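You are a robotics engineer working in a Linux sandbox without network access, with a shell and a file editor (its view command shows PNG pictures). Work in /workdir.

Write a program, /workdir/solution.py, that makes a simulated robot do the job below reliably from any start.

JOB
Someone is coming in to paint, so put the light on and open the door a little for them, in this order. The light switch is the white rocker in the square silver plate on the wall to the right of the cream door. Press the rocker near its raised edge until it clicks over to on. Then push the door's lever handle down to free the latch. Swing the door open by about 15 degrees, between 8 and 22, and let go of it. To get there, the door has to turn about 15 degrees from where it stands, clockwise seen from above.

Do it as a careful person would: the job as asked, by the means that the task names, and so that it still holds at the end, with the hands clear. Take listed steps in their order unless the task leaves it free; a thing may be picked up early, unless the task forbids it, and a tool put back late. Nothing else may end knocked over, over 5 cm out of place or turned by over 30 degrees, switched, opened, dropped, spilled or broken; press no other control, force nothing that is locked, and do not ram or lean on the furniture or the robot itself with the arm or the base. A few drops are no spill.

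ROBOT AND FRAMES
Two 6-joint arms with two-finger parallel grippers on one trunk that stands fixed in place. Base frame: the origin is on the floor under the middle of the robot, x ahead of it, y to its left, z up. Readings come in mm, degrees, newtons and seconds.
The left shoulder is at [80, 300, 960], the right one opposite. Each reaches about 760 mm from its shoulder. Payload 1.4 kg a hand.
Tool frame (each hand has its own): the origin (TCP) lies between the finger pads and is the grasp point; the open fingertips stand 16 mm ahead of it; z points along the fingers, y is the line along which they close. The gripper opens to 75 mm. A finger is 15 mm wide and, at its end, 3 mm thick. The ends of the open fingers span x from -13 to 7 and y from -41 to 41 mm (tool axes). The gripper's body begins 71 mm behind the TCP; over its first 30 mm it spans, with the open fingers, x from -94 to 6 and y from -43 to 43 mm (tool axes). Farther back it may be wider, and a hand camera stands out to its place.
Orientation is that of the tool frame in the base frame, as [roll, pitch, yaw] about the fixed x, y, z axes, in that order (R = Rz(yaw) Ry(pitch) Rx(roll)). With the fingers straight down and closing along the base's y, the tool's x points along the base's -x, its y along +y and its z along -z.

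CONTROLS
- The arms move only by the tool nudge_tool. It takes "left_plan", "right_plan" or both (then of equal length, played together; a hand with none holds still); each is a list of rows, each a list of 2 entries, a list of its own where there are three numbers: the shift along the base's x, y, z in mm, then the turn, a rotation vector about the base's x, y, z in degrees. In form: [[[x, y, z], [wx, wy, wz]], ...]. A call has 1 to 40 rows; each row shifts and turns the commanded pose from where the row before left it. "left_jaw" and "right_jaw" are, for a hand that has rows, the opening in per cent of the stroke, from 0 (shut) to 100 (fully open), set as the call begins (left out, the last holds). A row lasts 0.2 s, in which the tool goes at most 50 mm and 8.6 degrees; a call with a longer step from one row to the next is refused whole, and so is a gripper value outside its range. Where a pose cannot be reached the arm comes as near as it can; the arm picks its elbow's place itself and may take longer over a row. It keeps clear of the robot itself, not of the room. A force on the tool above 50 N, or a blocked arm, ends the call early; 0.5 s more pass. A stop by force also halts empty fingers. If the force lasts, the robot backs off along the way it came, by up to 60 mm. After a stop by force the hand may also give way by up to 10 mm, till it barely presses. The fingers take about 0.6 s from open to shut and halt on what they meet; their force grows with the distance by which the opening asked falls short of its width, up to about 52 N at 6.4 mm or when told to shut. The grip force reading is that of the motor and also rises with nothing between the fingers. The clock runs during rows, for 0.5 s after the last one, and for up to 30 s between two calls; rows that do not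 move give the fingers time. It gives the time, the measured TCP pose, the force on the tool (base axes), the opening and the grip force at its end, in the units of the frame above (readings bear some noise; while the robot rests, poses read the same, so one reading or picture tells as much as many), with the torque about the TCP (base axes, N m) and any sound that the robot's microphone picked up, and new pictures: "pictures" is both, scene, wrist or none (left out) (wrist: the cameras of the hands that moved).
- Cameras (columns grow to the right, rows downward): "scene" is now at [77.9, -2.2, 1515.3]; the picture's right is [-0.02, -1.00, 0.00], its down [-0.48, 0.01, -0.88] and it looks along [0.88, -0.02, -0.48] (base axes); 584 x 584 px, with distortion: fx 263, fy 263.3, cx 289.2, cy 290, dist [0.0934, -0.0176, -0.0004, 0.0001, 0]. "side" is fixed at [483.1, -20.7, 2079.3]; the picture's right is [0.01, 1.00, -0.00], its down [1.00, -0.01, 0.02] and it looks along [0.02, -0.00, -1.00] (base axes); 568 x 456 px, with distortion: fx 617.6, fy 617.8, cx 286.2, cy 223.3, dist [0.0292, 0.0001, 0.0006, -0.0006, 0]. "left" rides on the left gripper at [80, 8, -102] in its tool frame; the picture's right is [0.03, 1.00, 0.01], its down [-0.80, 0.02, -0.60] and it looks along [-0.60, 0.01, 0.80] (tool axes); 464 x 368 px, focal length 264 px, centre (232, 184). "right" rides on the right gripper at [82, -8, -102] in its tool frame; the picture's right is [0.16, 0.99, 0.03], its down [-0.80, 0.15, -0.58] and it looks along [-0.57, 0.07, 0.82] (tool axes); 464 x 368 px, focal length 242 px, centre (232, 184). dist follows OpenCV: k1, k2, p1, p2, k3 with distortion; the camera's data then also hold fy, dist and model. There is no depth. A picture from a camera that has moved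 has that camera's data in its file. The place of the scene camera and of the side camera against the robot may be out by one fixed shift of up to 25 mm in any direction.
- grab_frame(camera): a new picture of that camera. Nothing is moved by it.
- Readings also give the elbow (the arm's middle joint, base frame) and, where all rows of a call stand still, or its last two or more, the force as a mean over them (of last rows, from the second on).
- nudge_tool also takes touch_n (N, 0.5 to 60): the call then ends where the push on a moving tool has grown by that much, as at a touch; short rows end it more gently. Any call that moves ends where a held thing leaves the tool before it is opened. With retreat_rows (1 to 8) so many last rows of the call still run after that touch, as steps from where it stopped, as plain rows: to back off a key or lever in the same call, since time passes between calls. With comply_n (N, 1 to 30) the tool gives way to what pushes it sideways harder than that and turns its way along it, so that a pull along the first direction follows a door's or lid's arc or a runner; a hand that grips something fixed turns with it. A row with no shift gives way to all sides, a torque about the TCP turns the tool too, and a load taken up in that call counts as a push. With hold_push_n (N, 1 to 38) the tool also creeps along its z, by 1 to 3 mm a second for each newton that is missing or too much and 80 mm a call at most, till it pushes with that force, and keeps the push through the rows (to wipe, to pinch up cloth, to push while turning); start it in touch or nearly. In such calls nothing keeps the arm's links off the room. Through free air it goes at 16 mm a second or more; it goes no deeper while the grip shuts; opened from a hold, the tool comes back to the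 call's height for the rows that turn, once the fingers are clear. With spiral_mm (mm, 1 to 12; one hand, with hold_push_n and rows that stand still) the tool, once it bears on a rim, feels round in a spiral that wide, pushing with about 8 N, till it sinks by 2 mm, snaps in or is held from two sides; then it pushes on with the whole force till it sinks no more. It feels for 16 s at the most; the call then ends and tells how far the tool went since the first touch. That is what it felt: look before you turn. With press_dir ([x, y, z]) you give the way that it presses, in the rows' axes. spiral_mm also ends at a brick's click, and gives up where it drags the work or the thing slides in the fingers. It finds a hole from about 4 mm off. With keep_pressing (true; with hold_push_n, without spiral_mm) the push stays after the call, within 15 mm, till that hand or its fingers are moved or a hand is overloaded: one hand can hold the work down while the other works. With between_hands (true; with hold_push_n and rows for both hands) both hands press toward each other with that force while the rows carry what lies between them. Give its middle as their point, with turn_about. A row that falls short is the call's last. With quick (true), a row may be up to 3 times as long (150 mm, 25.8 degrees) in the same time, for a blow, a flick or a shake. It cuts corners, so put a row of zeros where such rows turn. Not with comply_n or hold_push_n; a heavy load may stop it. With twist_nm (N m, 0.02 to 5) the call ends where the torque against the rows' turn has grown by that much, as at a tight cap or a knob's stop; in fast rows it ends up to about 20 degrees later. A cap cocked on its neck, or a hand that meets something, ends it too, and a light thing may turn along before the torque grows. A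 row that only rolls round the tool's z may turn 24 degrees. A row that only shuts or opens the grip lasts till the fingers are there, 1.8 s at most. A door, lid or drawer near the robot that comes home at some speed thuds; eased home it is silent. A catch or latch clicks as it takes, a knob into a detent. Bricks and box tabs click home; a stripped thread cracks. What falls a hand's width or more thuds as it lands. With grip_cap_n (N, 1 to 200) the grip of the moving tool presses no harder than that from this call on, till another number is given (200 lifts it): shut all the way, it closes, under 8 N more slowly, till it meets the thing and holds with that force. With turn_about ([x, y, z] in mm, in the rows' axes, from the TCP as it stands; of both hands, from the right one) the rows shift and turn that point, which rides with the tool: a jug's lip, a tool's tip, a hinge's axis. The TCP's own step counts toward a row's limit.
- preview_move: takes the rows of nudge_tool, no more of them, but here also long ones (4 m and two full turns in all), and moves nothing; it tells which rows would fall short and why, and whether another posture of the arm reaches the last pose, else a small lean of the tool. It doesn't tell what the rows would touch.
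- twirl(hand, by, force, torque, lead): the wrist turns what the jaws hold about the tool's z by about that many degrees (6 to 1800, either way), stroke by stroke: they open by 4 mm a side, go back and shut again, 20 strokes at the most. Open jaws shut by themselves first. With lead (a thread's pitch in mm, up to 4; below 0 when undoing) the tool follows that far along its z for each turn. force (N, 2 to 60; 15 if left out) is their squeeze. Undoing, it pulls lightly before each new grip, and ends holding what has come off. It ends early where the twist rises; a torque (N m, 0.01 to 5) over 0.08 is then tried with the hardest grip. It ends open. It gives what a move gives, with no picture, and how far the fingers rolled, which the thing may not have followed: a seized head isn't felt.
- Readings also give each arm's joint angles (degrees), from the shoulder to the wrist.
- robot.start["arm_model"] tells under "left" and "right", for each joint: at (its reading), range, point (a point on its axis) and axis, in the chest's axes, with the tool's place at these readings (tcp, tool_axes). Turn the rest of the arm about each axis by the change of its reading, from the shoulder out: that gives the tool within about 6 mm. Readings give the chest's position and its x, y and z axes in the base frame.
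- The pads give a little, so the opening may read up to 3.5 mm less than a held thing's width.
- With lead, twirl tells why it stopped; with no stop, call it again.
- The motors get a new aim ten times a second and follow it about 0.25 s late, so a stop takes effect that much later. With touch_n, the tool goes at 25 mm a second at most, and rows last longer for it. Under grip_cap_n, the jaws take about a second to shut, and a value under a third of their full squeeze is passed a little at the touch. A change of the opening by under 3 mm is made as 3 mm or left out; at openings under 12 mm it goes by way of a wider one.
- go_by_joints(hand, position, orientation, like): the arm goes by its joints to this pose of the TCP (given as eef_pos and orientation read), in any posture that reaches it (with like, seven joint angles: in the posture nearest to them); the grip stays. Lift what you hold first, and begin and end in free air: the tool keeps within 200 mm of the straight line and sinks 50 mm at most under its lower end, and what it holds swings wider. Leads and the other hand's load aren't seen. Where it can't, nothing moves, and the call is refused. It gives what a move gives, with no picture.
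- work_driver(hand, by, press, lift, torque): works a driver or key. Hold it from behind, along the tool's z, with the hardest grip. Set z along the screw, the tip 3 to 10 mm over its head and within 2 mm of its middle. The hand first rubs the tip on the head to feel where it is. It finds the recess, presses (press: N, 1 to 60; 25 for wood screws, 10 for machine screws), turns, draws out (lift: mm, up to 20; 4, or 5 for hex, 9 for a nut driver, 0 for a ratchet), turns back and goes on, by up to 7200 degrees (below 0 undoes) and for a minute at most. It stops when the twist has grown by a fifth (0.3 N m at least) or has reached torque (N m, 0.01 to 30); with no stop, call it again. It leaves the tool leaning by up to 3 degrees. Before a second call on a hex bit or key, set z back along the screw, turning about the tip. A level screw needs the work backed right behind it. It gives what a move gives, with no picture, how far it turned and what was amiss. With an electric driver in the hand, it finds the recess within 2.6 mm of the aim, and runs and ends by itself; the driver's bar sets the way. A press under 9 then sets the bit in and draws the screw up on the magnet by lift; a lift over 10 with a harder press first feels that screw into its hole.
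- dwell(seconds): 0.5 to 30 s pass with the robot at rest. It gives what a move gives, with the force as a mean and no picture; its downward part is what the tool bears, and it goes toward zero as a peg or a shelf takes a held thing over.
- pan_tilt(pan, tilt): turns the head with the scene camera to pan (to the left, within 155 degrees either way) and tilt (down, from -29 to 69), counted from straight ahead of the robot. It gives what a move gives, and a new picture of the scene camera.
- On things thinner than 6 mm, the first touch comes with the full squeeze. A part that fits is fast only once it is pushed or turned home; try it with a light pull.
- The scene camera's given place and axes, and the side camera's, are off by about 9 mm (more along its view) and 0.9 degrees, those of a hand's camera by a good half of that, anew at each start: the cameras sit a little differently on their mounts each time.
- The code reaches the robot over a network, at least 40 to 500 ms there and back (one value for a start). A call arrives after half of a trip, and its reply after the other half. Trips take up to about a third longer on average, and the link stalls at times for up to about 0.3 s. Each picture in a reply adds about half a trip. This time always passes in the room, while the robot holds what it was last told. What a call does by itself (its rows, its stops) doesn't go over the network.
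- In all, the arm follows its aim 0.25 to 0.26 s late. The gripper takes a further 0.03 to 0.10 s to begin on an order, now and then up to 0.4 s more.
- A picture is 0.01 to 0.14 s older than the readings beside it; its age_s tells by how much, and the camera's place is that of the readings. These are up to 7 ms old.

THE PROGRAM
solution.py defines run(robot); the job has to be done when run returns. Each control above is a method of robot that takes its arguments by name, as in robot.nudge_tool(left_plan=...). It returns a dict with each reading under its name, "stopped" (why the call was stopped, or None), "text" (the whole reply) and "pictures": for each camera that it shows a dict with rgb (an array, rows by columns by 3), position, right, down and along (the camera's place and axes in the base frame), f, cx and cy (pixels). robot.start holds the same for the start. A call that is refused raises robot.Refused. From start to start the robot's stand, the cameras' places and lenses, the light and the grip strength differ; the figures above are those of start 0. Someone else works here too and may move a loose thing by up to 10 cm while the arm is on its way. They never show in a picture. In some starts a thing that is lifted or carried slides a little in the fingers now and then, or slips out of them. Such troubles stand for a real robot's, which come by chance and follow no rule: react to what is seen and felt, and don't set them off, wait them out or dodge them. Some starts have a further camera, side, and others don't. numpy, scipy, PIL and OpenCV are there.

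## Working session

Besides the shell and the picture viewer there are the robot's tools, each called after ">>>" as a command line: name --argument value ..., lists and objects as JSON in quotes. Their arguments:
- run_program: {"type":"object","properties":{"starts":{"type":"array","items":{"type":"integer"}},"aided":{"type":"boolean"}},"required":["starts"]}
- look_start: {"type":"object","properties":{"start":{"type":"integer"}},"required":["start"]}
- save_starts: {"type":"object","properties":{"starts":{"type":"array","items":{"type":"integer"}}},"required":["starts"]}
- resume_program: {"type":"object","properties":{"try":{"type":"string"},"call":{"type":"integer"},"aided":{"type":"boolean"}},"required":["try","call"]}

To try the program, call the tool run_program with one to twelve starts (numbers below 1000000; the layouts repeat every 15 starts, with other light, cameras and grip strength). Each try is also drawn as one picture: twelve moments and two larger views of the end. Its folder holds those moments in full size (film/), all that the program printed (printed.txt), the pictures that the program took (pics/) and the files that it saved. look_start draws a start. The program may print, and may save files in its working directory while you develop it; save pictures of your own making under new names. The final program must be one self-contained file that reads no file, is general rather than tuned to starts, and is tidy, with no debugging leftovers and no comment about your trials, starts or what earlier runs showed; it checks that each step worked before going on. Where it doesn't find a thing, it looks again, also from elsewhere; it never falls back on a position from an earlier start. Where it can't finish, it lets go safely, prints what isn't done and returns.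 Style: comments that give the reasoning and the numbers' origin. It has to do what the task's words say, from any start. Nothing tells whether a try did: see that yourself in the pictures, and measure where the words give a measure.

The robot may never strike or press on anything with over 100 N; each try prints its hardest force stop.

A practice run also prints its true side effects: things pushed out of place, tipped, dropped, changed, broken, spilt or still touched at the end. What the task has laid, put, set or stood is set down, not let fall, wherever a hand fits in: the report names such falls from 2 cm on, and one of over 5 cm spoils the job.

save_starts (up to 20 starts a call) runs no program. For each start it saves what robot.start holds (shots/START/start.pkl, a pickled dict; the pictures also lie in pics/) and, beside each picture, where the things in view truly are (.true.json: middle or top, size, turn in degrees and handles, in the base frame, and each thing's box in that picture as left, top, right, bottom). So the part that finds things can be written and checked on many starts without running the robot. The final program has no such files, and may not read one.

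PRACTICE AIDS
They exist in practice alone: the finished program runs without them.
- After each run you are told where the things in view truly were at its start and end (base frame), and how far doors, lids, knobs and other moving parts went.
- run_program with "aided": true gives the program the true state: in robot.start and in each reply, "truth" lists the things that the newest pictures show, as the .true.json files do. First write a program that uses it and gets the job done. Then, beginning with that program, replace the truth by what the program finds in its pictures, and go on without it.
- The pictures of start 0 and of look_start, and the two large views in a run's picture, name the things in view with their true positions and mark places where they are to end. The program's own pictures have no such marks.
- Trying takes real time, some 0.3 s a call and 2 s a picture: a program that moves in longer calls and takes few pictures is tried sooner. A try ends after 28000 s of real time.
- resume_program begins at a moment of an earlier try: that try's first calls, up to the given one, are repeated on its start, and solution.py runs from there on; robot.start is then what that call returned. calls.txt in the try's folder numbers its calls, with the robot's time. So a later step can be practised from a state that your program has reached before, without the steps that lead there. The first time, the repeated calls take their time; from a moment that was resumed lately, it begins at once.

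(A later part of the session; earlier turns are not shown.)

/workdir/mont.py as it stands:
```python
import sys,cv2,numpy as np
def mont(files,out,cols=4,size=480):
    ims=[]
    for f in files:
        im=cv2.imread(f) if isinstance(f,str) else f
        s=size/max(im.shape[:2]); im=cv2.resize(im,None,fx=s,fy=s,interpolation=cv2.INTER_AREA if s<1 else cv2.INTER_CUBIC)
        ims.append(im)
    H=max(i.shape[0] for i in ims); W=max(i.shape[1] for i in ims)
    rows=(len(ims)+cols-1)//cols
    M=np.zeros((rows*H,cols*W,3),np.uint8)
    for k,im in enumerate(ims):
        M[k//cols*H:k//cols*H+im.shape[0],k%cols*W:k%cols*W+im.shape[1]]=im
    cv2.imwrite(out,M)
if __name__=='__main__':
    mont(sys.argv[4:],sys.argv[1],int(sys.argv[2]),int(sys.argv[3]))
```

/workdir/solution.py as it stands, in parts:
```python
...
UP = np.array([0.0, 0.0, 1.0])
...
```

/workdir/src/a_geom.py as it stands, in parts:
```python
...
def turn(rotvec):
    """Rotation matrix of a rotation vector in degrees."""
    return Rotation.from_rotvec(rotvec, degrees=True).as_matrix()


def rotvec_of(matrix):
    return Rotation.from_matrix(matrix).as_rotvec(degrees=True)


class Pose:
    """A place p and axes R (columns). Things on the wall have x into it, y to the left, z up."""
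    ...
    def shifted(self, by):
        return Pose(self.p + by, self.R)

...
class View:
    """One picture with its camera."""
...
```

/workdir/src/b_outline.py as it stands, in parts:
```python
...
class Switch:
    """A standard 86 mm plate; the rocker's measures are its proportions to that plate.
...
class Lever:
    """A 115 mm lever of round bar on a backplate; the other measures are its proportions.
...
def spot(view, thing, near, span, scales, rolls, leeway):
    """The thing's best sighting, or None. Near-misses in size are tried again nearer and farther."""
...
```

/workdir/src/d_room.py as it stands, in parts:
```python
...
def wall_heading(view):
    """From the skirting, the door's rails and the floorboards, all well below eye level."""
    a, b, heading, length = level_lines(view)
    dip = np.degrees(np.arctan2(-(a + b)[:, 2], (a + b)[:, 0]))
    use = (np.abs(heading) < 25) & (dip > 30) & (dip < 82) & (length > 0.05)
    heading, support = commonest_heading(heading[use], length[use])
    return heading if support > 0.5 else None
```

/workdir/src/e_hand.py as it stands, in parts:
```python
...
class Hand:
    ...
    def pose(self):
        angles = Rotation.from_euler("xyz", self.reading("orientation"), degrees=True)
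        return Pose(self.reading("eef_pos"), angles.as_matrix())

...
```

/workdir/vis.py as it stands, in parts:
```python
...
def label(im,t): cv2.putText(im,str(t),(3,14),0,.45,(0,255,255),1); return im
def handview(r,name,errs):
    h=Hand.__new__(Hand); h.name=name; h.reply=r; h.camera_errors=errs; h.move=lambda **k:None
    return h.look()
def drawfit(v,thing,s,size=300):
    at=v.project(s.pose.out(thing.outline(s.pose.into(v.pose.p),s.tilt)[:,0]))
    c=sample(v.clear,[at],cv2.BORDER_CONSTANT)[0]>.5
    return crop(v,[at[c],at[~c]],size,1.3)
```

```bash
cd /workdir && cat src/d_room.py src/e_hand.py; echo ------; cat dev_wrap.py; echo -----; cat exp.py; echo ------; cat vis.py; echo -----; cat ed.py; cat t6.py
```

```text
# ---------------------------------------------------------------- seeing the wall and the door

def level_lines(view):
    """Rays to the two ends of each straight edge, and its heading and length if it is level.

    Heading 0 runs along the base's y; it grows anticlockwise as seen from above.
    """
    grey = np.clip(view.grey * 130 / view.grey.mean(), 0, 255).astype(np.uint8)
    segments = cv2.createLineSegmentDetector().detect(grey)[0]
    if segments is None:
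        raise NotDone("the head camera shows no edges")
    a, b = view.rays(segments[:, 0, :2]), view.rays(segments[:, 0, 2:])
    normal = np.cross(a, b)
    heading = (np.degrees(np.arctan2(normal[:, 1], normal[:, 0])) + 90) % 180 - 90
    return a, b, heading, np.linalg.norm(normal, axis=1)


def commonest_heading(heading, length):
    """The heading that most length of edge agrees on, and that length (radians of view)."""
    if len(heading) == 0:
        return 0.0, 0.0
    votes = np.exp(-0.5 * (heading[:, None] - heading) ** 2) * length
    best = votes[votes.sum(axis=1).argmax()]
    return best @ heading / best.sum(), best.sum()


def wall_heading(view):
    """From the skirting, the door's rails and the floorboards, all well below eye level."""
    a, b, heading, length = level_lines(view)
    dip = np.degrees(np.arctan2(-(a + b)[:, 2], (a + b)[:, 0]))
    use = (np.abs(heading) < 25) & (dip > 30) & (dip < 82) & (length > 0.05)
    heading, support = commonest_heading(heading[use], length[use])
    return heading if support > 0.5 else None


# ---------------------------------------------------------------- moving a hand

JOINTS = [0, 1, 3, 4, 5, 6]         # the third of the seven readings is a fixed joint
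# N m per radian, from how far the joints yield to a known push: the wrist is much the softest.
JOINT_STIFFNESS = np.array([80.0, 80.0, 80.0, 10.0, 10.0, 10.0])
FINGERTIP = np.array([-3.0, 0.0, 16.0])     # middle of the fingers' ends, tool axes


class Hand:
    """One arm: its commanded pose (aim), its newest readings and its camera."""

    def __init__(self, robot, name):
        self.robot, self.name, self.reply = robot, name, robot.start
        self.aim = self.pose
        self.camera_errors = []
        self.measure_camera(View(robot.start["pictures"][name]))

    def reading(self, what):
        return np.array(self.reply[f"{self.name}_{what}"], float)

    @property
    def pose(self):
        angles = Rotation.from_euler("xyz", self.reading("orientation"), degrees=True)
        return Pose(self.reading("eef_pos"), angles.as_matrix())

    def heard(self, sound):
        return sound in str(self.reply.get("heard", ""))

    def move(self, *goals, jaw=None, step=35.0, rest=1, **options):
        """Go straight from goal to goal, step mm a row at most. True if nothing stopped it."""
        rows, last = [], self.aim
        for goal in goals:
            shift, rotvec = goal.p - last.p, rotvec_of(goal.R @ last.R.T)
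            count = int(max(np.linalg.norm(shift) / step, np.linalg.norm(rotvec) / 7)) + 1
            rows += [[(shift / count).tolist(), (rotvec / count).tolist()]] * count
            last = goal
        rows += [[[0, 0, 0], [0, 0, 0]]] * rest
        if jaw is not None:
            options[f"{self.name}_jaw"] = jaw
        for first in range(0, len(rows), 40):
            options[f"{self.name}_plan"] = rows[first:first + 40]
            self.reply = self.robot.nudge_tool(**options)
            if self.reply["stopped"]:
                self.aim = self.pose
                return False
        self.aim = last
        return True

    def set_jaw(self, percent):
        return self.move(jaw=percent, rest=4)

    def measure_camera(self, view):
        """The open fingertips' known places show how far the camera is from its given place."""
        half = self.reading("grip_width") / 2 + 1.5
        if half < 35:
            return
        tool, grey = self.pose, cv2.GaussianBlur(view.grey, (0, 0), 0.8)
        corners = np.array([[4.5, -half, 15.0], [4.5, half, 15.0]])     # rounded, camera's side
        pixels, seen = view.pixels(), []
        for corner in corners:
            tip, root = view.project(tool.out([corner, corner * [0, 1.07, -1]]))
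            near = np.linalg.norm(pixels - (0.7 * tip + 0.3 * root), axis=2) < 50
            finger, behind = np.percentile(grey[near], [8, 65])
            dark = ndimage.binary_opening(near & (grey < 0.6 * finger + 0.4 * behind),
                                          np.ones((3, 3)))
            labels, count = ndimage.label(dark)
            if count == 0:
                return
            blob = pixels[labels == 1 + np.bincount(labels.ravel())[1:].argmax()]
            reach = blob @ unit(tip - root)
            seen.append(blob[reach > reach.max() - 2].mean(axis=0))
        fit = least_squares(lambda e: (view.project(tool.out(corners + e)) - seen).ravel(),
                            np.zeros(3))
        if np.abs(fit.fun).max() < 1.8 and np.linalg.norm(fit.x) < 22:
            self.camera_errors.append(fit.x)

    def mask_fingers(self, view):
        """Seen from the camera, each finger is a wedge that widens from its tip to the body."""
        tool = self.pose
        eye, rays = tool.into(view.pose.p), view.rays(view.pixels()) @ tool.R
        _, y, z = (eye + rays * (6 - eye[0]) / np.minimum(rays[:, :1], -1e-3)).T
        off_finger = np.abs(np.abs(y) - self.reading("grip_width") / 2 - 1.5)
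        hidden = (z < -50) | ((z < 20) & (off_finger < 4 + 0.35 * (FINGERTIP[2] - z)))
        view.clear[hidden.reshape(view.clear.shape)] = 0

    def look(self):
        self.move(pictures="wrist")
        view = View(self.reply["pictures"][self.name])
        self.measure_camera(view)
        if self.camera_errors:
            view.pose = view.pose.shifted(-self.pose.R @ np.median(self.camera_errors, axis=0))
        self.mask_fingers(view)
        return view

    def kinematics(self, angles):
        """The tool's pose at these joint angles, and the Jacobian (metres, radians)."""
        model = self.robot.start["arm_model"][self.name]
        link = Pose(self.reply["chest position"], np.transpose(self.reply["chest axes"]))
        axes, points = [], []
        for j in JOINTS:
            axes.append(link.R @ unit(model["axis"][j]))
            points.append(link.out(model["point"][j]))
            link = link.swung(points[-1], axes[-1] * (angles[j] - model["at"][j]))
        tool = Pose(link.out(model["tcp"]), link.R @ np.transpose(model["tool_axes"]))
        return tool, np.hstack([np.cross(axes, (tool.p - points) / 1000), axes]).T

    def pushing(self, pose, force):
        """The aim at which the soft joints hold the tool at pose while it exerts force."""
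        angles = self.reading("joint angles")
        for _ in range(15):
            tool, J = self.kinematics(angles)
            miss = np.r_[(pose.p - tool.p) / 1000, np.radians(rotvec_of(pose.R @ tool.R.T))]
            angles[JOINTS] += np.degrees(np.linalg.solve(J.T @ J + 1e-4 * np.eye(6), J.T @ miss))
        angles[JOINTS] += np.degrees(J[:3].T @ force / JOINT_STIFFNESS)
        tool = self.kinematics(angles)[0]
        return Pose(tool.p, turn(rotvec_of(tool.R)))
------


import pickle as _pickle, traceback as _tb
np.set_printoptions(precision=1,suppress=True,linewidth=200)
class _Rec:
    def __init__(s,robot): s._r=robot; s.start=robot.start; s.Refused=robot.Refused; s.log=[('start',{},robot.start)]
    def __getattr__(s,k):
        f=getattr(s._r,k)
        def g(**kw):
            r=f(**kw); s.log.append(('/'.join(x.name for x in _tb.extract_stack()[:-1] if x.name in globals() or hasattr(Hand,x.name) or hasattr(globals().get('Door'),x.name))+':'+k,dict(kw),r)); return r
        return g
_run=run
def run(robot):
    rec=_Rec(robot)
    try: _run(rec)
    finally: _pickle.dump(rec.log,open('log.pkl','wb'))
-----

def see_switch(view, wall, span, distances, rolls, leeway):
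    fits=[fit_switch(view,g,leeway) for g in switch_candidates(view,wall,span,distances,rolls)]
    return max(fits,key=lambda f:f[0])
def run(robot):
    right,left=Hand(robot,'right'),Hand(robot,'left')
    v0=View(robot.pan_tilt(pan=0,tilt=35)['pictures']['scene'])
    W=turn(UP*wall_heading(v0))
    q,sw,tilt=see_switch(v0,Pose([700,-100,1200],W),450,np.geomspace(450,900,13),[0],2)
    print('scene',q,sw.p,tilt)
    R=W@turn([0,90,0]); n=W[:,0]
    def at(gap): return Pose(sw.out([-11,0,-18])-gap*n-R@FINGERTIP,R)
    for gap in(170,70,25):
        right.move(at(gap).shifted(-UP*(50 if gap>100 else 0)))
        v=right.look(); D=(sw.p-v.pose.p)@n
        q,sw,tilt=see_switch(v,Pose(sw.p,W),170,D*np.geomspace(.65,1.45,14),[-6,0,6],6)
        print(gap,round(q,2),sw.p,rotvec_of(sw.R@W.T),round(tilt,1))
    print('cam',np.array(right.camera_errors).tolist())
    right.set_jaw(0); trim=np.zeros(3)
    for gap in np.r_[16,10,np.arange(6,-22,-3)]:
        g=at(gap); right.move(g.shifted(trim),step=5,rest=2)
        e=g.p-right.pose.p; print(' gap',gap,e,right.reading('mean force'),right.reply.get('heard'),[t['now'] for t in right.reply.get('truth',[])][:1])
        if gap>0: trim+=.6*(e-n*(e@n))
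        if right.heard('click'): break
    right.look()
    right.move(at(70)); right.set_jaw(100); v=right.look(); D=(sw.p-v.pose.p)@n
    q,sw2,tilt=see_switch(v,Pose(sw.p,W),170,D*np.geomspace(.65,1.45,14),[-6,0,6],6)
    print('after',round(q,2),sw2.p,round(tilt,1))
    right.move(Pose([430,-350,1020],R))
    R=W@turn([0,120,0])@turn([0,0,90]); z=R[:,2]
    left.move(Pose([400,400,1030],R)); left.look()
    v1=View(robot.grab_frame(camera='scene')['pictures']['scene']); print('bright',v0.rgb.mean((0,1)),v1.rgb.mean((0,1)))
    h=np.array([t for t in robot.start['truth'] if t['name']=='door lever'][0]['handles'][0])
    rng=np.random.default_rng(int(h.sum()))
    for gap,s in((170,35),(95,8)):
        left.move(Pose(h-gap*z+rng.uniform(-s,s,3)+[0,gap*.2,0],R)); left.look()
    print('cam',np.round(left.camera_errors,1).tolist())
------
import glob,pickle,json,time
for f in sorted(glob.glob('/workdir/src/[a-e]_*.py')): exec(open(f).read())
from mont import mont
np.set_printoptions(precision=1,suppress=True,linewidth=200)
def crop(view,uvs,size=300,margin=1.5,gain=1.3):
    uv=np.vstack(uvs); c=(uv.max(0)+uv.min(0))/2; h=max(np.ptp(uv,axis=0).max()*margin/2,10); s=size/2/h
    M=np.array([[s,0,size/2-s*c[0]],[0,s,size/2-s*c[1]]])
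    im=cv2.warpAffine(view.rgb[...,::-1].copy(),M,(size,size),flags=cv2.INTER_CUBIC); im=cv2.convertScaleAbs(im,alpha=gain)
    for u,col in zip(uvs,[(0,0,255),(0,255,0),(255,0,0)]):
        for p in u: cv2.circle(im,tuple(np.round(M@np.r_[p,1]).astype(int)),1,col,-1)
    return im
def label(im,t): cv2.putText(im,str(t),(3,14),0,.45,(0,255,255),1); return im
def handview(r,name,errs):
    h=Hand.__new__(Hand); h.name=name; h.reply=r; h.camera_errors=errs; h.move=lambda **k:None
    return h.look()
def drawfit(v,thing,s,size=300):
    at=v.project(s.pose.out(thing.outline(s.pose.into(v.pose.p),s.tilt)[:,0]))
    c=sample(v.clear,[at],cv2.BORDER_CONSTANT)[0]>.5
    return crop(v,[at[c],at[~c]],size,1.3)
-----
def sub(f,a,b):
    s=open(f).read(); assert s.count(a)==1,(f,a,s.count(a)); open(f,'w').write(s.replace(a,b))
def cut(f,a,b,new):
    s=open(f).read(); i=s.index(a); j=s.index(b,i) if b else len(s); open(f,'w').write(s[:i]+new+s[j:])
from vis import *
data=pickle.load(open('leverdata.pkl','rb')); errs={}; ims=[]; Lever.LEAST_MATCH=0
for i,r,piv,W in data:
    v=handview(r,'left',errs.setdefault(i if isinstance(i,int) else 0,[])); t0=time.time()
    s=spot(v,Lever,Pose(piv,W),200,np.geomspace(.72,1.35,12),[-6,0,6],5)
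    print(i,round(s.match,2),s.pose.out([-50,80,2]),rotvec_of(s.pose.R@W.T),r['left_eef_pos'],round(time.time()-t0,1))
    ims.append(label(drawfit(v,Lever,s,260),i))
mont(ims,'pics/a.png',5,260)
```

```bash
cd /workdir && ls runs runs/* | head -80; cat lib0.py; echo ----; cat kin.py; echo ---; cat runs/003*/printed.txt | head -120; cat shots/0/pics/*scene.true.json
```

```text
runs:
002_start0
003_start0
004_start1
004_start10
004_start3
004_start5
004_start6
004_start8

runs/002_start0:
calls.txt
film
film.png
log.pkl
pics
printed.txt
solution.py

runs/003_start0:
calls.txt
film
film.png
log.pkl
pics
printed.txt
solution.py

runs/004_start1:
calls.txt
film
film.png
log.pkl
pics
printed.txt
solution.py

runs/004_start10:
calls.txt
film
film.png
log.pkl
pics
printed.txt
solution.py

runs/004_start3:
calls.txt
film
film.png
log.pkl
pics
printed.txt
solution.py

runs/004_start5:
calls.txt
film
film.png
log.pkl
pics
printed.txt
solution.py

runs/004_start6:
calls.txt
film
film.png
log.pkl
pics
printed.txt
solution.py

runs/004_start8:
calls.txt
film
film.png
log.pkl
pics
printed.txt
import pickle, numpy as np
from scipy.spatial.transform import Rotation as Rot
np.set_printoptions(precision=1,suppress=True,linewidth=200)
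UP=np.array([0,0,1.])
def unit(v): v=np.asarray(v,float); return v/np.linalg.norm(v)
def rv(ax,deg): return Rot.from_rotvec(unit(ax)*np.radians(deg)).as_matrix()
LOG=[]
class Arm:
    def __init__(s,robot,hand):
        s.robot=robot; s.hand=hand; s.r=robot.start; s.cp,s.cR=s.p,s.R
    @property
    def p(s): return np.array(s.r[s.hand+'_eef_pos'],float)
    @property
    def R(s): return Rot.from_euler('xyz',s.r[s.hand+'_orientation'],degrees=True).as_matrix()
    def send(s,poses,jaw=None,tag='',**kw):
        rows=[];p,R=s.cp,s.cR
        for q,Q in poses:
            rows.append([(q-p).tolist(),np.degrees(Rot.from_matrix(Q@R.T).as_rotvec()).tolist()]); p,R=q,Q
        kw[s.hand+'_plan']=rows
        if jaw is not None: kw[s.hand+'_jaw']=jaw
        s.r=s.robot.nudge_tool(**kw); s.cp,s.cR=p,R
        r=s.r
        print(tag,'t',r['clock'],'p',s.p,'err',s.p-p,np.degrees(Rot.from_matrix(s.R@R.T).as_rotvec()),'F',r[s.hand+'_force'],'w',r[s.hand+'_grip_width'],r[s.hand+'_grasp_force'],r['stopped'],{k:v for k,v in r.items() if k not in s.robot.start and k!='truth'})
        LOG.append((tag,r))
        if r['stopped']: s.cp,s.cR=s.p,s.R
        return r
    def line(s,p,R=None,step=35,turn=7,rest=0):
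        R=s.cR if R is None else R
        w=Rot.from_matrix(R@s.cR.T).as_rotvec()
        n=int(max(1,np.ceil(np.linalg.norm(p-s.cp)/step),np.ceil(np.degrees(np.linalg.norm(w))/turn)))
        return [(s.cp+(p-s.cp)*k/n,Rot.from_rotvec(w*k/n).as_matrix()@s.cR) for k in range(1,n+1)]+[(p,R)]*rest
    def go(s,p,R=None,step=35,turn=7,rest=1,**kw):
        return s.send(s.line(p,R,step,turn,rest),**kw)
def save(robot):
    pickle.dump([('start',robot.start)]+LOG,open('log.pkl','wb'))
IDX=[0,1,3,4,5,6]; KJ=np.array([80,80,80,10,10,10.])
def fkj(m,q):
    R=np.eye(3); t=np.zeros(3); A=[];Pp=[]
    for i in IDX:
        ax=np.array(m['axis'][i]); p=np.array(m['point'][i]); A.append(R@ax); Pp.append(R@p+t)
        Ri=Rot.from_rotvec(ax*np.radians(q[i]-m['at'][i])).as_matrix()
        t=R@(p-Ri@p)+t; R=R@Ri
    p=R@np.array(m['tcp'])+t
    J=np.array([np.r_[np.cross(a,p-b)/1000,a] for a,b in zip(A,Pp)]).T
    return p+[0,0,960],R@np.array(m['tool_axes']).T,J
def loaded(arm,p,R,F):
    m=arm.robot.start['arm_model'][arm.hand]; q=np.array(arm.r[arm.hand+'_joint angles'],float)
    for _ in range(20):
        pp,RR,J=fkj(m,q); e=np.r_[(p-pp)/1000,Rot.from_matrix(R@RR.T).as_rotvec()]
        q[IDX]+=np.degrees(np.linalg.solve(J.T@J+1e-5*np.eye(6),J.T@e))
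    q[IDX]+=np.degrees(J[:3].T@F/KJ)
    pp,RR,_=fkj(m,q); return pp,Rot.from_matrix(RR).as_matrix()
def now(r): return [x['now'] for x in r.get('truth',[])]
----
import pickle,json,numpy as np
from scipy.spatial.transform import Rotation as Rot
from scipy.optimize import least_squares
S=pickle.load(open('shots/0/start.pkl','rb'))
M=S['arm_model']
def fk(hand,q):
    m=M[hand]; R=np.eye(3); t=np.zeros(3); pts=[]
    for i in range(7):
        ax=np.array(m['axis'][i]); p=np.array(m['point'][i])
        pts.append(R@p+t+[0,0,960])
        Ri=Rot.from_rotvec(ax*np.radians(q[i]-m['at'][i])).as_matrix()
        t=R@(p-Ri@p)+t; R=R@Ri
    return R@np.array(m['tcp'])+t+[0,0,960], R@np.array(m['tool_axes']).T, pts
def ik(hand,p,R,q0=None):
    m=M[hand]; idx=[0,1,3,4,5,6]
    lo=np.array(m['range'])[idx,0]; hi=np.array(m['range'])[idx,1]
    q0=np.array(m['at'] if q0 is None else q0)[idx]
    def f(x):
        q=np.zeros(7); q[idx]=x
        pp,RR,_=fk(hand,q)
        return np.r_[pp-p,300*Rot.from_matrix(RR@R.T).as_rotvec()]
    r=least_squares(f,np.clip(q0,lo+.1,hi-.1),bounds=(lo,hi))
    q=np.zeros(7); q[idx]=r.x
    return q,np.linalg.norm(r.fun)
def rv(ax,deg): 
    ax=np.array(ax,float); return Rot.from_rotvec(ax/np.linalg.norm(ax)*np.radians(deg)).as_matrix()
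if __name__=='__main__':
    np.set_printoptions(precision=0,suppress=True,linewidth=200)
    for i in [0,6,9,10,3]:
        t={th['name']:th for th in json.load(open(f'shots/{i}/pics/000_scene.true.json'))['things']}
        L=t['door lever']; n=-np.array(L['axis']); n/=np.linalg.norm(n); up=np.array([0,0,1.]); left=np.cross(up,n)
        h=np.array(L['handles'][0]); piv=np.array(L['pivot']); hinge=np.array(t['door']['pivot'])
        print('start',i)
        for pitch in [0,20,35,50]:
          for side in [1]:
            z=n*np.cos(np.radians(pitch))-up*np.sin(np.radians(pitch)); x=side*left
            R=np.c_[x,np.cross(z,x),z]
            Rl=rv(-n,38); Rd=rv([0,0,-1],16)
            poses=[(h-120*z,R),(h,R),(piv+Rl@(h-piv),Rl@R),(hinge+Rd@(h-hinge),Rd@R),(hinge+Rd@(h-80*z-hinge),Rd@R)]
            q=None;out=[]
            for p,RR in poses:
                q,e=ik('left',p,RR,q); out.append(f'{q[[0,1,3,4,5,6]]}{e:.0f}')
            print(' ',pitch,side,*out)
        s=np.array(t['light switch rocker']['handles'][0])
        for pitch in [-15,0,20,35]:
            z=n*np.cos(np.radians(pitch))-up*np.sin(np.radians(pitch)); y=left
            R=np.c_[np.cross(y,z),y,z]; q=None;out=[]
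            for p in [s-200*n,s-16*z]:
                q,e=ik('right',p,R,q); out.append(f'{q[[0,1,3,4,5,6]]}{e:.0f}')
            print('  sw',pitch,*out)
---
sw200 t 3.5 p [ 533.7 -224.5 1155.3] err [-0.3 -0.5  5.3] [ 0.3 -0.3  0.4] F [-0.3, -1.8, 0.4] w 0.0 40.3 None {"right joints allow a turn about the tool's z of": [110.0, -110.0]}
sw60 t 5.5 p [ 692.3 -224.7 1153.5] err [-1.7  0.9  3.5] [ 0.2 -0.2 -0. ] F [-7.0, -1.1, -2.5] w 0.0 40.2 None {"right joints allow a turn about the tool's z of": [110.0, -110.0]}
sw35 t 6.6 p [ 702.7 -226.4 1148.4] err [-3.   0.2  1.9] [ 0.2 -0.1 -0. ] F [-5.4, -0.3, -2.7] w 0.0 40.1 None {"right joints allow a turn about the tool's z of": [110.0, -110.0]}
step t 8.1 p [ 706.3 -226.4 1149.6] err [-3.4  0.2  3.1] [ 0.3 -0.4 -0. ] F [-5.3, -1.1, -2.0] w 0.0 40.7 None {'left_mean force': [-0.08, 0.22, 0.0], 'right_mean force': [-7.67, -0.84, -2.37], "right joints allow a turn about the tool's z of": [110.0, -110.0]}
[-7.0, -0.0, 0.0]
step t 9.6 p [ 710.9 -225.8 1150.5] err [-2.8  0.9  4. ] [ 0.2 -0.4 -0. ] F [-6.9, 0.2, -1.6] w 0.0 39.7 None {'left_mean force': [0.17, 0.07, 0.09], 'right_mean force': [-9.87, -0.89, -3.67], "right joints allow a turn about the tool's z of": [110.0, -110.0]}
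[-7.0, -0.0, 0.0]
step t 11.1 p [ 715.2 -225.4 1150.4] err [-2.5  1.3  3.9] [ 0.2 -0.4 -0. ] F [-7.6, -0.8, -2.2] w 0.0 40.1 None {'left_mean force': [0.2, -0.11, 0.47], 'right_mean force': [-8.86, -0.81, -3.15], "right joints allow a turn about the tool's z of": [110.0, -110.0]}
[-7.0, -0.0, 0.0]
step t 12.6 p [ 718.3 -224.7 1150.2] err [-3.4  2.1  3.7] [ 0.2 -0.2 -0. ] F [-8.6, -1.3, -2.8] w 0.0 39.9 None {'left_mean force': [0.34, -0.05, 0.3], 'right_mean force': [-10.76, -0.98, -3.94], "right joints allow a turn about the tool's z of": [110.0, -110.0]}
[-5.7, -0.0, 0.0]
step t 14.1 p [ 723.1 -225.2 1149.6] err [-2.6  1.6  3.1] [ 0.2 -0.3 -0. ] F [-6.0, -1.5, -2.5] w 0.0 40.0 None {'left_mean force': [0.11, -0.1, 0.15], 'right_mean force': [-9.7, -0.91, -3.32], "right joints allow a turn about the tool's z of": [110.0, -110.0], 'heard': 'click'}
[7.0, -0.0, 0.0]
clock: 14.1
left_eef_pos: [398.8, 303.4, 895.4]
left_orientation: [179.7, 0.2, -179.9]
left_force: [1.0, -0.5, -0.5]
left_mean force: [0.11, -0.1, 0.15]
left_ft_torque: [0.01, 0.02, 0.02]
left_grip_width: 75.0
left_grasp_force: 0.1
left_joint angles: [-0.4, 26.4, 0.0, 91.3, 62.2, 90.3, -0.3]
left_elbow: [196.9, 300.9, 1196.0]
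right_eef_pos: [723.1, -225.2, 1149.6]
right_orientation: [36.8, 89.6, 36.2]
right_force: [-6.0, -1.5, -2.5]
right_mean force: [-9.7, -0.91, -3.32]
right_ft_torque: [0.04, -0.04, -0.06]
right_grip_width: 0.0
right_grasp_force: 40.0
right_joint angles: [8.7, 36.5, 0.0, 62.7, -9.5, 99.3, 0.2]
right_elbow: [235.0, -273.0, 1171.8]
right joints allow a turn about the tool's z of: [110.0, -110.0]
chest position: [-0.0, 0.1, 960.1]
chest axes: [[1.0, 0.0, 0.0], [0.0, 1.0, 0.0], [0.0, 0.0, 1.0]]
head pan, tilt: [-1.0, 28.8]
heard: click
after t 15.6 p [ 674.3 -227.6 1146.6] err [ 0.3 -2.2 -3.4] [0.2 0.4 0.2] F [1.7, -0.5, 0.9] w 0.0 39.9 None {"right joints allow a turn about the tool's z of": [110.0, -110.0]}
away t 18.2 p [ 485.3 -225.2  998. ] err [ 1.3 -1.7 -2. ] [0.1 0.5 0.3] F [3.9, 1.5, -1.1] w 0.0 40.2 None {"right joints allow a turn about the tool's z of": [110.0, -110.0]}
lv150 t 22.3 p [ 612.4  284.4 1079.4] err [ 0.9 -1.4 -7.7] [0.3 1.  0.3] F [0.0, -0.5, -1.0] w 49.0 0.0 None {"left joints allow a turn about the tool's z of": [20.0, -210.0]}
lv40 t 24.1 p [ 692.4  279.5 1017.9] err [-4.4 -1.9  0.1] [0.2 0.5 0.4] F [-6.8, 0.1, -1.9] w 49.0 0.1 None {"left joints allow a turn about the tool's z of": [20.0, -70.0]}
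lv0 t 25.8 p [ 719.   280.2 1005.7] err [-13.3  -1.6  13.1] [0.3 1.6 0.7] F [-21.2, 0.2, 0.7] w 48.6 0.0 None {"left joints allow a turn about the tool's z of": [20.0, -20.0]}
grip t 28.1 p [721.8 279.3 990.3] err [-10.5  -2.5  -2.3] [0.3 2.6 0.7] F [1.2, -2.1, 4.2] w 11.5 51.9 None {'left_mean force': [-3.05, -1.2, 3.08], 'right_mean force': [3.83, 0.26, -0.89], "left joints allow a turn about the tool's z of": [20.0, -20.0]}
down3 t 30.7 p [721.6 278.2 986.6] err [11.1  1.1 33.7] [ 2.4 -5.5  0. ] F [0.0, 0.2, 3.2] w 11.5 52.0 None {'left_mean force': [2.63, -0.4, 4.14], 'right_mean force': [3.82, 0.31, -1.31], "left joints allow a turn about the tool's z of": [30.0, -30.0]}
  angle 2.6122585495048396 roll [-1.9 -0.1 -0.1] [-0.2 -1.1 -3.7] [7.0, 1.4, 0.1] [6.1, 53.2, 0.0, 44.1, 34.1, 91.7, -88.0]
down6 t 33.0 p [720.7 276.  980.3] err [24.1  3.1 61.4] [  2.  -10.5   0.4] F [-1.1, -0.3, 5.5] w 11.5 51.5 None {'left_mean force': [-3.02, 0.12, 5.02], 'right_mean force': [4.2, 0.28, -0.92], "left joints allow a turn about the tool's z of": [30.0, -30.0]}
  angle 7.230621788350068 roll [-5.5  0.4 -0. ] [ -1.1  -3.3 -10. ] [7.0, 5.0, 0.1] [5.6, 53.1, 0.0, 45.1, 33.5, 89.0, -85.5]
down9 t 35.3 p [719.9 270.6 971.3] err [40.   6.5 86.7] [  1.8 -15.3   1.4] F [-2.8, -0.4, 7.8] w 11.5 51.9 None {'left_mean force': [-4.17, 0.4, 7.76], 'right_mean force': [3.65, 0.42, -0.89], "left joints allow a turn about the tool's z of": [30.0, -40.0]}
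  angle 14.514849820016376 roll [-11.3   1.    0.3] [ -1.9  -8.7 -19. ] [7.0, 10.8, 0.1] [5.0, 52.9, 0.0, 46.7, 32.0, 84.9, -81.4]
down12 t 37.8 p [720.1 262.  958. ] err [ 59.2  15.2 106.6] [  1.6 -20.3   3.5] F [7.5, 1.0, 12.2] w 11.5 51.6 None {'left_mean force': [6.56, 0.59, 12.19], 'right_mean force': [3.53, 0.46, -0.86], "left joints allow a turn about the tool's z of": [40.0, -60.0]}
  angle 26.566675513551626 roll [-20.3   1.1   0.6] [ -1.7 -17.3 -32.3] [7.0, 19.4, 0.1] [4.0, 52.1, 0.0, 51.1, 26.8, 78.5, -75.0]
down15 t 40.3 p [715.6 248.8 944. ] err [ 72.7  35.9 119.8] [  3.3 -22.7   5.4] F [4.3, 3.8, 14.9] w 11.4 52.2 None {'left_mean force': [3.91, 4.77, 14.81], 'right_mean force': [3.47, 0.19, -0.69], "left joints allow a turn about the tool's z of": [50.0, -190.0]}
  angle 42.170539093203246 roll [-32.7   2.8  -0.3] [ -6.2 -30.5 -46.3] [7.0, 30.8, 0.6] [2.5, 51.0, 0.0, 56.6, 20.6, 68.6, -66.5]
down18 t 42.8 p [714.3 236.7 935.2] err [ 86.3  57.9 126. ] [  5.1 -24.8   8.6] F [2.2, 7.3, 15.5] w 11.3 52.5 None {'left_mean force': [4.01, 8.1, 15.77], 'right_mean force': [3.59, 0.36, -0.7], "left joints allow a turn about the tool's z of": [60.0, -180.0]}
  angle 54.84508442402932 roll [-42.4   3.6  -0.4] [ -7.5 -42.6 -55.1] [7.0, 40.0, 0.8] [1.6, 50.9, 0.0, 60.8, 13.8, 62.2, -58.6]
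pull1 t 44.7 p [704.  237.2 934.5] err [ 87.9  55.3 122.3] [  4.6 -25.    8.3] F [3.3, 7.0, 16.3] w 11.3 52.1 None {'left_mean force': [3.58, 8.12, 15.64], 'right_mean force': [3.45, 0.13, -0.92], "left joints allow a turn about the tool's z of": [60.0, -180.0]}
[7.0, 40.0, 1.8]
pull2 t 46.6 p [693.5 238.1 934.1] err [ 89.3  53.  118.9] [  4.6 -24.9   8. ] F [3.7, 8.1, 15.4] w 11.3 52.3 None {'left_mean force': [4.17, 7.21, 15.11], 'right_mean force': [3.99, 0.65, -0.81], "left joints allow a turn about the tool's z of": [50.0, -180.0]}
[7.0, 40.0, 2.8]
pull4 t 48.9 p [667.1 241.2 933. ] err [ 86.1  49.2 111.8] [  4.3 -24.7   7. ] F [2.4, 9.1, 14.9] w 11.3 51.7 None {'left_mean force': [3.75, 7.81, 15.03], 'right_mean force': [3.66, 0.57, -0.67], "left joints allow a turn about the tool's z of": [50.0, -180.0]}
[7.0, 40.0, 5.3]
swing4 t 55.7 p [673.3 279.4 982. ] err [-4.1 -5.  -8.3] [-1.1  1.8 -2.2] F [-6.6, 2.1, -0.8] w 11.4 51.7 None {'left_mean force': [-6.08, 2.6, -0.03], 'right_mean force': [3.88, 0.34, -0.91], "left joints allow a turn about the tool's z of": [20.0, -210.0], 'heard': 'thud'}
[7.0, -0.0, 5.3]
swing9 t 58.3 p [622.7 289.6 980.4] err [ 0.  -5.6 -9.9] [-1.1  1.3 -1.4] F [4.6, -0.2, -0.2] w 11.4 52.6 None {'left_mean force': [5.96, 0.25, 0.13], 'right_mean force': [3.77, 0.08, -0.68], "left joints allow a turn about the tool's z of": [20.0, -220.0]}
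[7.0, -0.0, 10.0]
swing15 t 61.5 p [558.3 307.1 980.3] err [ -0.2  -7.2 -10. ] [-1.4  2.  -0.9] F [4.3, 0.3, -1.4] w 11.4 52.0 None {'left_mean force': [5.58, 0.49, -1.03], 'right_mean force': [3.5, 0.17, -0.56], "left joints allow a turn about the tool's z of": [10.0, -230.0]}
[7.0, -0.0, 15.9]
open t 63.8 p [558.4 310.7 983.4] err [-0.1 -3.6 -6.9] [-0.6  1.6  0. ] F [4.1, -0.1, 0.2] w 60.0 0.0 None {'left_mean force': [3.86, 0.0, -0.36], 'right_mean force': [3.59, 0.26, -0.9], "left joints allow a turn about the tool's z of": [10.0, -230.0]}
back t 65.9 p [ 513.   326.9 1036.8] err [ 4.5 -2.8 -0.1] [ 0.1 -0.1  0.3] F [3.2, -0.6, 0.2] w 60.0 0.0 None {"left joints allow a turn about the tool's z of": [10.0, -230.0]}
[7.0, -0.0, 14.7]
{"time_s": 0.0, "things": [{"name": "light switch rocker", "centre": [722.0, -224.0, 1196.0], "handles": [[718.0, -224.0, 1176.0]], "moves": "turns", "axis": [-0.01, -1.0, 0.0], "pivot": [724.0, -224.0, 1196.0], "now": -7.0, "shut_open": [-7.0, 7.0], "box": [357, 264, 376, 284]}, {"name": "door lever", "centre": [766.0, 237.0, 1024.0], "handles": [[688.0, 268.0, 1025.0]], "moves": "turns", "axis": [-1.0, 0.01, 0.0], "pivot": [745.0, 198.0, 1023.0], "now": -0.0, "shut_open": [0.0, 40.0], "box": [175, 320, 225, 338]}, {"name": "door", "centre": [769.0, 525.0, 1002.0], "handles": [[686.0, 254.0, 981.0]], "moves": "turns", "axis": [0.0, 0.0, -1.0], "pivot": [749.0, 918.0, 1003.0], "now": 0.0, "shut_open": [0.0, 100.0], "box": [-20, -19, 257, 513]}]}
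```

```bash
cd /workdir && cat > t7.py <<'E'
from vis import *
import sys
Switch.LEAST_MATCH=0
ims=[]
for i in range(20):
    st=pickle.load(open(f'shots/{i}/start.pkl','rb'))
    tr=json.load(open(glob.glob(f'shots/{i}/pics/*scene.true.json')[0]))
    tr=tr if isinstance(tr,list) else tr.get('things',tr)
    v=View(st['pictures']['scene']); h=wall_heading(v); W=turn(UP*h); t0=time.time()
    s=spot(v,Switch,Pose([700,-100,1200],W),450,np.geomspace(.72,1.45,13),[0],2)
    print(i,round(h,1),round(s.match,2),s.pose.p,round(s.tilt,1),round(time.time()-t0,1),[t for t in tr if 'rocker' in t['name']][0])
    ims.append(label(drawfit(v,Switch,s,200),i))
mont(ims,'pics/a.png',5,200)
E
python3 t7.py | cut -c1-200; nproc
```

```text
0 -0.4 0.94 [ 749.8 -227.8 1199.2] 7.8 1.9 {'name': 'light switch rocker', 'centre': [722.0, -224.0, 1196.0], 'handles': [[718.0, -224.0, 1176.0]], 'moves': 'turns', 'axis': [-0.01, -1.0, 0.0], 'pivot
1 -2.2 0.89 [ 639.9 -281.9 1221.1] 0.9 1.9 {'name': 'light switch rocker', 'centre': [660.0, -311.0, 1193.0], 'handles': [[656.0, -310.0, 1173.0]], 'moves': 'turns', 'axis': [-0.04, -1.0, 0.0], 'pivot
2 1.5 0.92 [ 727.3 -215.2 1200.5] 8.4 2.2 {'name': 'light switch rocker', 'centre': [697.0, -223.0, 1193.0], 'handles': [[693.0, -223.0, 1173.0]], 'moves': 'turns', 'axis': [0.02, -1.0, 0.0], 'pivot':
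3 4.4 0.95 [ 715.1 -156.2 1205.4] 9.7 2.0 {'name': 'light switch rocker', 'centre': [718.0, -149.0, 1194.0], 'handles': [[714.0, -149.0, 1174.0]], 'moves': 'turns', 'axis': [0.08, -1.0, 0.0], 'pivot':
4 -2.8 0.95 [ 729.3 -304.8 1192. ] 11.0 2.1 {'name': 'light switch rocker', 'centre': [684.0, -273.0, 1202.0], 'handles': [[680.0, -273.0, 1182.0]], 'moves': 'turns', 'axis': [-0.05, -1.0, 0.0], 'pivo
5 6.2 0.92 [ 761.3 -131.5 1171.5] 9.7 1.9 {'name': 'light switch rocker', 'centre': [739.0, -168.0, 1185.0], 'handles': [[735.0, -169.0, 1166.0]], 'moves': 'turns', 'axis': [0.09, -1.0, 0.0], 'pivot':
6 -0.6 0.88 [ 647.1 -303.6 1188.5] 4.6 1.9 {'name': 'light switch rocker', 'centre': [651.0, -284.0, 1200.0], 'handles': [[647.0, -284.0, 1181.0]], 'moves': 'turns', 'axis': [0.02, -1.0, 0.0], 'pivot'
7 -2.1 0.92 [ 680.2 -296.3 1205.3] 9.5 2.3 {'name': 'light switch rocker', 'centre': [658.0, -279.0, 1203.0], 'handles': [[654.0, -279.0, 1183.0]], 'moves': 'turns', 'axis': [-0.04, -1.0, 0.0], 'pivot
8 3.5 0.92 [ 682.1 -250.5 1214.2] 8.6 2.2 {'name': 'light switch rocker', 'centre': [675.0, -223.0, 1203.0], 'handles': [[671.0, -224.0, 1183.0]], 'moves': 'turns', 'axis': [0.07, -1.0, 0.0], 'pivot':
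9 5.2 0.89 [ 747.8 -229.4 1159.8] 10.7 2.4 {'name': 'light switch rocker', 'centre': [691.0, -214.0, 1188.0], 'handles': [[688.0, -214.0, 1168.0]], 'moves': 'turns', 'axis': [0.1, -1.0, 0.0], 'pivot':
10 -4.3 0.94 [ 662.5 -330.9 1211.7] 2.2 1.6 {'name': 'light switch rocker', 'centre': [679.0, -326.0, 1191.0], 'handles': [[675.0, -326.0, 1171.0]], 'moves': 'turns', 'axis': [-0.07, -1.0, 0.0], 'pivo
11 -2.3 0.89 [ 720.4 -271.2 1210.8] 13.7 2.2 {'name': 'light switch rocker', 'centre': [689.0, -244.0, 1203.0], 'handles': [[685.0, -244.0, 1183.0]], 'moves': 'turns', 'axis': [-0.04, -1.0, 0.0], 'piv
12 -3.3 0.93 [ 673.3 -320.4 1205.4] 9.6 1.9 {'name': 'light switch rocker', 'centre': [656.0, -288.0, 1203.0], 'handles': [[652.0, -288.0, 1183.0]], 'moves': 'turns', 'axis': [-0.05, -1.0, 0.0], 'pivo
13 -2.9 0.93 [ 710.8 -245.8 1189.8] 14.3 2.6 {'name': 'light switch rocker', 'centre': [696.0, -250.0, 1203.0], 'handles': [[692.0, -250.0, 1183.0]], 'moves': 'turns', 'axis': [-0.05, -1.0, 0.0], 'piv
14 -3.8 0.9 [ 705.4 -272.8 1165.8] 25.4 2.4 {'name': 'light switch rocker', 'centre': [652.0, -271.0, 1197.0], 'handles': [[649.0, -271.0, 1178.0]], 'moves': 'turns', 'axis': [-0.06, -1.0, 0.0], 'pivo
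15 -0.0 0.91 [ 743.4 -218.2 1184.3] 13.0 2.1 {'name': 'light switch rocker', 'centre': [722.0, -224.0, 1196.0], 'handles': [[718.0, -224.0, 1176.0]], 'moves': 'turns', 'axis': [-0.01, -1.0, 0.0], 'piv
16 -2.3 0.88 [ 689.3 -328.5 1194. ] 9.4 2.0 {'name': 'light switch rocker', 'centre': [660.0, -311.0, 1193.0], 'handles': [[656.0, -310.0, 1173.0]], 'moves': 'turns', 'axis': [-0.04, -1.0, 0.0], 'pivo
17 0.2 0.92 [ 731.4 -220.5 1194.1] 12.6 2.1 {'name': 'light switch rocker', 'centre': [697.0, -223.0, 1193.0], 'handles': [[693.0, -223.0, 1173.0]], 'moves': 'turns', 'axis': [0.02, -1.0, 0.0], 'pivot
18 4.7 0.92 [ 759.5 -150.1 1186.5] 14.4 2.6 {'name': 'light switch rocker', 'centre': [718.0, -149.0, 1194.0], 'handles': [[714.0, -149.0, 1174.0]], 'moves': 'turns', 'axis': [0.08, -1.0, 0.0], 'pivot
19 -1.9 0.93 [ 706.6 -252.1 1211.9] 10.9 2.1 {'name': 'light switch rocker', 'centre': [684.0, -273.0, 1202.0], 'handles': [[680.0, -273.0, 1182.0]], 'moves': 'turns', 'axis': [-0.05, -1.0, 0.0], 'piv
2
```

```bash
cd /workdir && cat > t8.py <<'E'
from vis import *
Switch.LEAST_MATCH=0; Lever.LEAST_MATCH=0
ims=[];full=[]
for i in (1,3,5,6,8,10):
    log=pickle.load(open(f'runs/004_start{i}/log.pkl','rb'))
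    sc=[r for t,k,r in log if 'scene' in r.get('pictures',{})]
    v0=View(sc[1]['pictures']['scene']); v1=View(sc[-1]['pictures']['scene'])
    W=turn(UP*wall_heading(v0))
    sw=spot(v0,Switch,Pose([700,-100,1200],W),450,np.geomspace(.72,1.45,13),[0],2)
    sw1=spot(v1,Switch,Pose([700,-100,1200],W),450,np.geomspace(.72,1.45,13),[0],2)
    t0=time.time()
    near=Pose(sw.pose.p+W@[10,400,-170],W)
    lv=spot(v1,Lever,near,400,np.geomspace(.88,1.14,7),[0],1.5)
    tr=[t for t in log[0][2]['truth'] if t['name']=='door lever'][0]
    print(i,wall_heading(v0),wall_heading(v1),round(sw.match,2),round(sw1.match,2),sw.pose.p,sw1.pose.p,round(lv.match,2),lv.pose.p,tr['pivot'],round(time.time()-t0,1))
    # false positives: search elsewhere
    for off in ([0,-700,-500],[0,700,-300],[0,0,-600]):
        f=spot(v1,Lever,near.shifted(off),250,np.geomspace(.88,1.14,7),[0],1.5)
        g=spot(v1,Switch,near.shifted(off),250,np.geomspace(.72,1.45,13),[0],2)
        print('   false',round(f.match,2),round(g.match,2))
    ims.append(label(drawfit(v1,Lever,lv,290),i)); full.append(v1.rgb[...,::-1].copy())
    errs=[]
    for t,k,r in log[1:]:
        if 'right' in r.get('pictures',{}):
            v=handview(r,'right',errs)
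            s=spot(v,Switch,Pose(sw.pose.p,W),170,np.geomspace(.65,1.45,14),[-6,0,6],6)
            print('   hand',r['right_eef_pos'],r['right_grip_width'],round(s.match,2),s.pose.p,round(s.tilt,1),rotvec_of(s.pose.R@W.T))
            if r['right_grip_width']>50: sw=s
mont(ims+full[:2],'pics/a.png',4,290)
E
python3 t8.py
```

```text
1 -2.254549197500201 -2.2925639052579316 0.85 0.9 [ 636.8 -280.1 1222.8] [ 696.1 -311.7 1191.4] 0.46 [ 694.   128.8 1031.4] [695.0, 110.0, 1020.0] 2.0
   false 0.33 0.71
   false 0.36 0.81
   false 0.37 0.81
   hand [437.9, -272.0, 1153.0] 74.9 0.88 [ 661.2 -307.1 1217.6] 7.6 [ 0.4 -4.3 -0.2]
   hand [563.6, -303.3, 1198.4] 74.9 0.9 [ 662.4 -310.8 1211.2] 4.5 [-0.1 -6.2  1.2]
   hand [608.6, -308.5, 1195.0] 74.9 0.85 [ 661.6 -311.8 1208.9] 4.5 [ 0.2 -6.1  0.9]
   hand [636.1, -311.3, 1189.0] 0.0 0.72 [ 663.5 -312.5 1203.6] 9.6 [ 0.2 -4.3  1.2]
   hand [566.5, -309.9, 1186.7] 74.9 0.88 [ 661.8 -310.4 1211.7] 4.1 [-0.2 -6.2  1.5]
3 4.399485632818007 4.358061192851355 0.91 0.94 [ 710.9 -153.8 1207.9] [ 710.8 -153.7 1208.6] 0.7 [ 683.5  270.  1029.3] [701.0, 273.0, 1021.0] 1.9
   false 0.27 0.72
   false 0.44 0.69
   false 0.46 0.64
   hand [518.2, -170.4, 1140.1] 75.0 0.94 [ 731.5 -146.9 1194.4] 7.1 [ 0.2 -0.4  1.9]
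   hand [631.6, -154.7, 1176.4] 75.0 0.93 [ 730.3 -150.1 1195.2] 7.5 [ 0.7 -0.8  2.1]
   hand [676.2, -153.4, 1177.7] 75.0 0.9 [ 729.4 -150.7 1193.8] 4.4 [ 1.2 -3.2  0.7]
   hand [704.8, -152.5, 1172.0] 0.0 0.73 [ 731.3 -151.7 1190.9] 4.7 [ 1.  -0.9 -0.8]
   hand [635.4, -156.4, 1168.5] 74.5 0.89 [ 732.4 -149.2 1196.6] -7.5 [ 1.5  0.1 -1.5]
5 6.021845776674317 6.068600749553265 0.93 0.94 [ 778.  -135.7 1164. ] [ 769.1 -133.6 1168.9] 0.51 [ 712.5  287.  1006.1] [719.0, 254.0, 1012.0] 1.7
   false 0.42 0.99
   false 0.0 0.73
   false 0.43 0.45
   hand [583.9, -158.4, 1093.9] 75.1 0.88 [ 736.2 -171.6 1202.6] -4.3 [2.  9.3 0.5]
   hand [635.7, -178.6, 1185.7] 75.1 0.94 [ 741.2 -169.6 1205.4] 7.1 [ 2.8 -2.7  0.9]
   hand [688.4, -170.4, 1189.4] 75.1 0.93 [ 740.6 -169.8 1203.1] 7.1 [ 3.1 -2.9  0.3]
   hand [715.7, -171.6, 1181.8] 0.0 0.72 [ 743.1 -171.  1201.4] 2.8 [ 3.5 -3.9 -1.6]
   hand [646.2, -179.8, 1178.4] 74.8 0.84 [ 743.2 -167.3 1206.4] -9.1 [ 4.3 -2.5 -2. ]
6 -0.29383332572953513 -0.1732883743927095 0.86 0.9 [ 671.3 -310.3 1175. ] [ 675.4 -312.2 1173.4] 0.47 [ 652.4  121.9 1027.1] [661.0, 138.0, 1027.0] 1.6
   false 0.42 1.0
   false 0.45 0.97
   false 0.5 0.72
   hand [478.3, -309.1, 1105.1] 75.1 0.9 [ 661.2 -281.5 1209.5] 6.7 [ 0.4 -1.4  4.4]
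   hand [563.7, -282.6, 1189.4] 75.1 0.9 [ 661.  -281.1 1204.7] 2.3 [ 0.4 -2.4  5.2]
   hand [606.4, -281.5, 1182.1] 75.1 0.88 [ 652.3 -285.9 1198.5] 6.3 [ 1.5 -1.7  0.6]
   hand [635.8, -283.5, 1180.3] 0.0 0.63 [ 663.  -286.6 1204.4] 3.2 [ 1.  -3.   2.3]
   hand [565.4, -284.6, 1178.9] 74.5 0.82 [ 666.6 -281.6 1209.2] -10.0 [ 0.4 -1.8  2.9]
8 3.3851973903504535 3.454586847246287 0.88 0.97 [ 683.3 -251.7 1209.7] [ 655.1 -238.6 1224.2] 0.64 [ 650.4  176.8 1043. ] [663.0, 199.0, 1030.0] 1.7
   false 0.4 0.7
   false 0.0 0.72
   false 0.4 0.59
   hand [502.6, -269.4, 1135.1] 74.9 0.92 [ 710.4 -219.6 1160. ] 6.7 [1.8 4.8 3. ]
   hand [610.2, -226.4, 1137.9] 74.9 0.89 [ 709.7 -221.6 1168. ] 4.5 [1.3 1.5 3.3]
   hand [656.9, -224.4, 1148.9] 74.9 0.89 [ 708.4 -224.9 1171.4] 4.1 [2.4 2.3 1.3]
   hand [681.5, -225.3, 1150.9] 0.0 0.71 [ 709.5 -225.2 1170.5] 2.6 [1.8 5.9 1. ]
   hand [613.4, -230.1, 1148.6] 74.9 0.85 [ 714.6 -221.6 1174.2] -22.0 [0.8 5.9 3.9]
10 -4.4727178167575214 -4.381655293978331 0.92 0.98 [ 658.  -329.5 1213.4] [ 671.9 -337.5 1206.7] 0.7 [ 725.3   76.6 1023.3] [725.0, 94.0, 1018.0] 1.7
   false 0.21 1.0
   false 0.38 0.76
   false 0.37 0.83
   hand [462.4, -313.0, 1141.1] 75.0 0.94 [ 699.8 -326.6 1177.4] 7.3 [1.2 0.7 1.6]
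   hand [599.1, -317.6, 1155.8] 75.0 0.92 [ 697.6 -327.9 1180.4] 4.2 [ 1.4 -1.5  1.4]
   hand [644.0, -322.7, 1161.0] 75.0 0.89 [ 696.7 -328.3 1181.3] 4.0 [ 1.4 -1.2  1.5]
   hand [671.7, -325.8, 1159.4] 0.0 0.68 [ 698.8 -329.3 1179. ] 4.9 [ 1.6  1.6 -0.3]
   hand [604.6, -321.6, 1156.7] 75.0 0.87 [ 700.8 -325.8 1182.9] -10.9 [ 2.   0.  -0.5]
```

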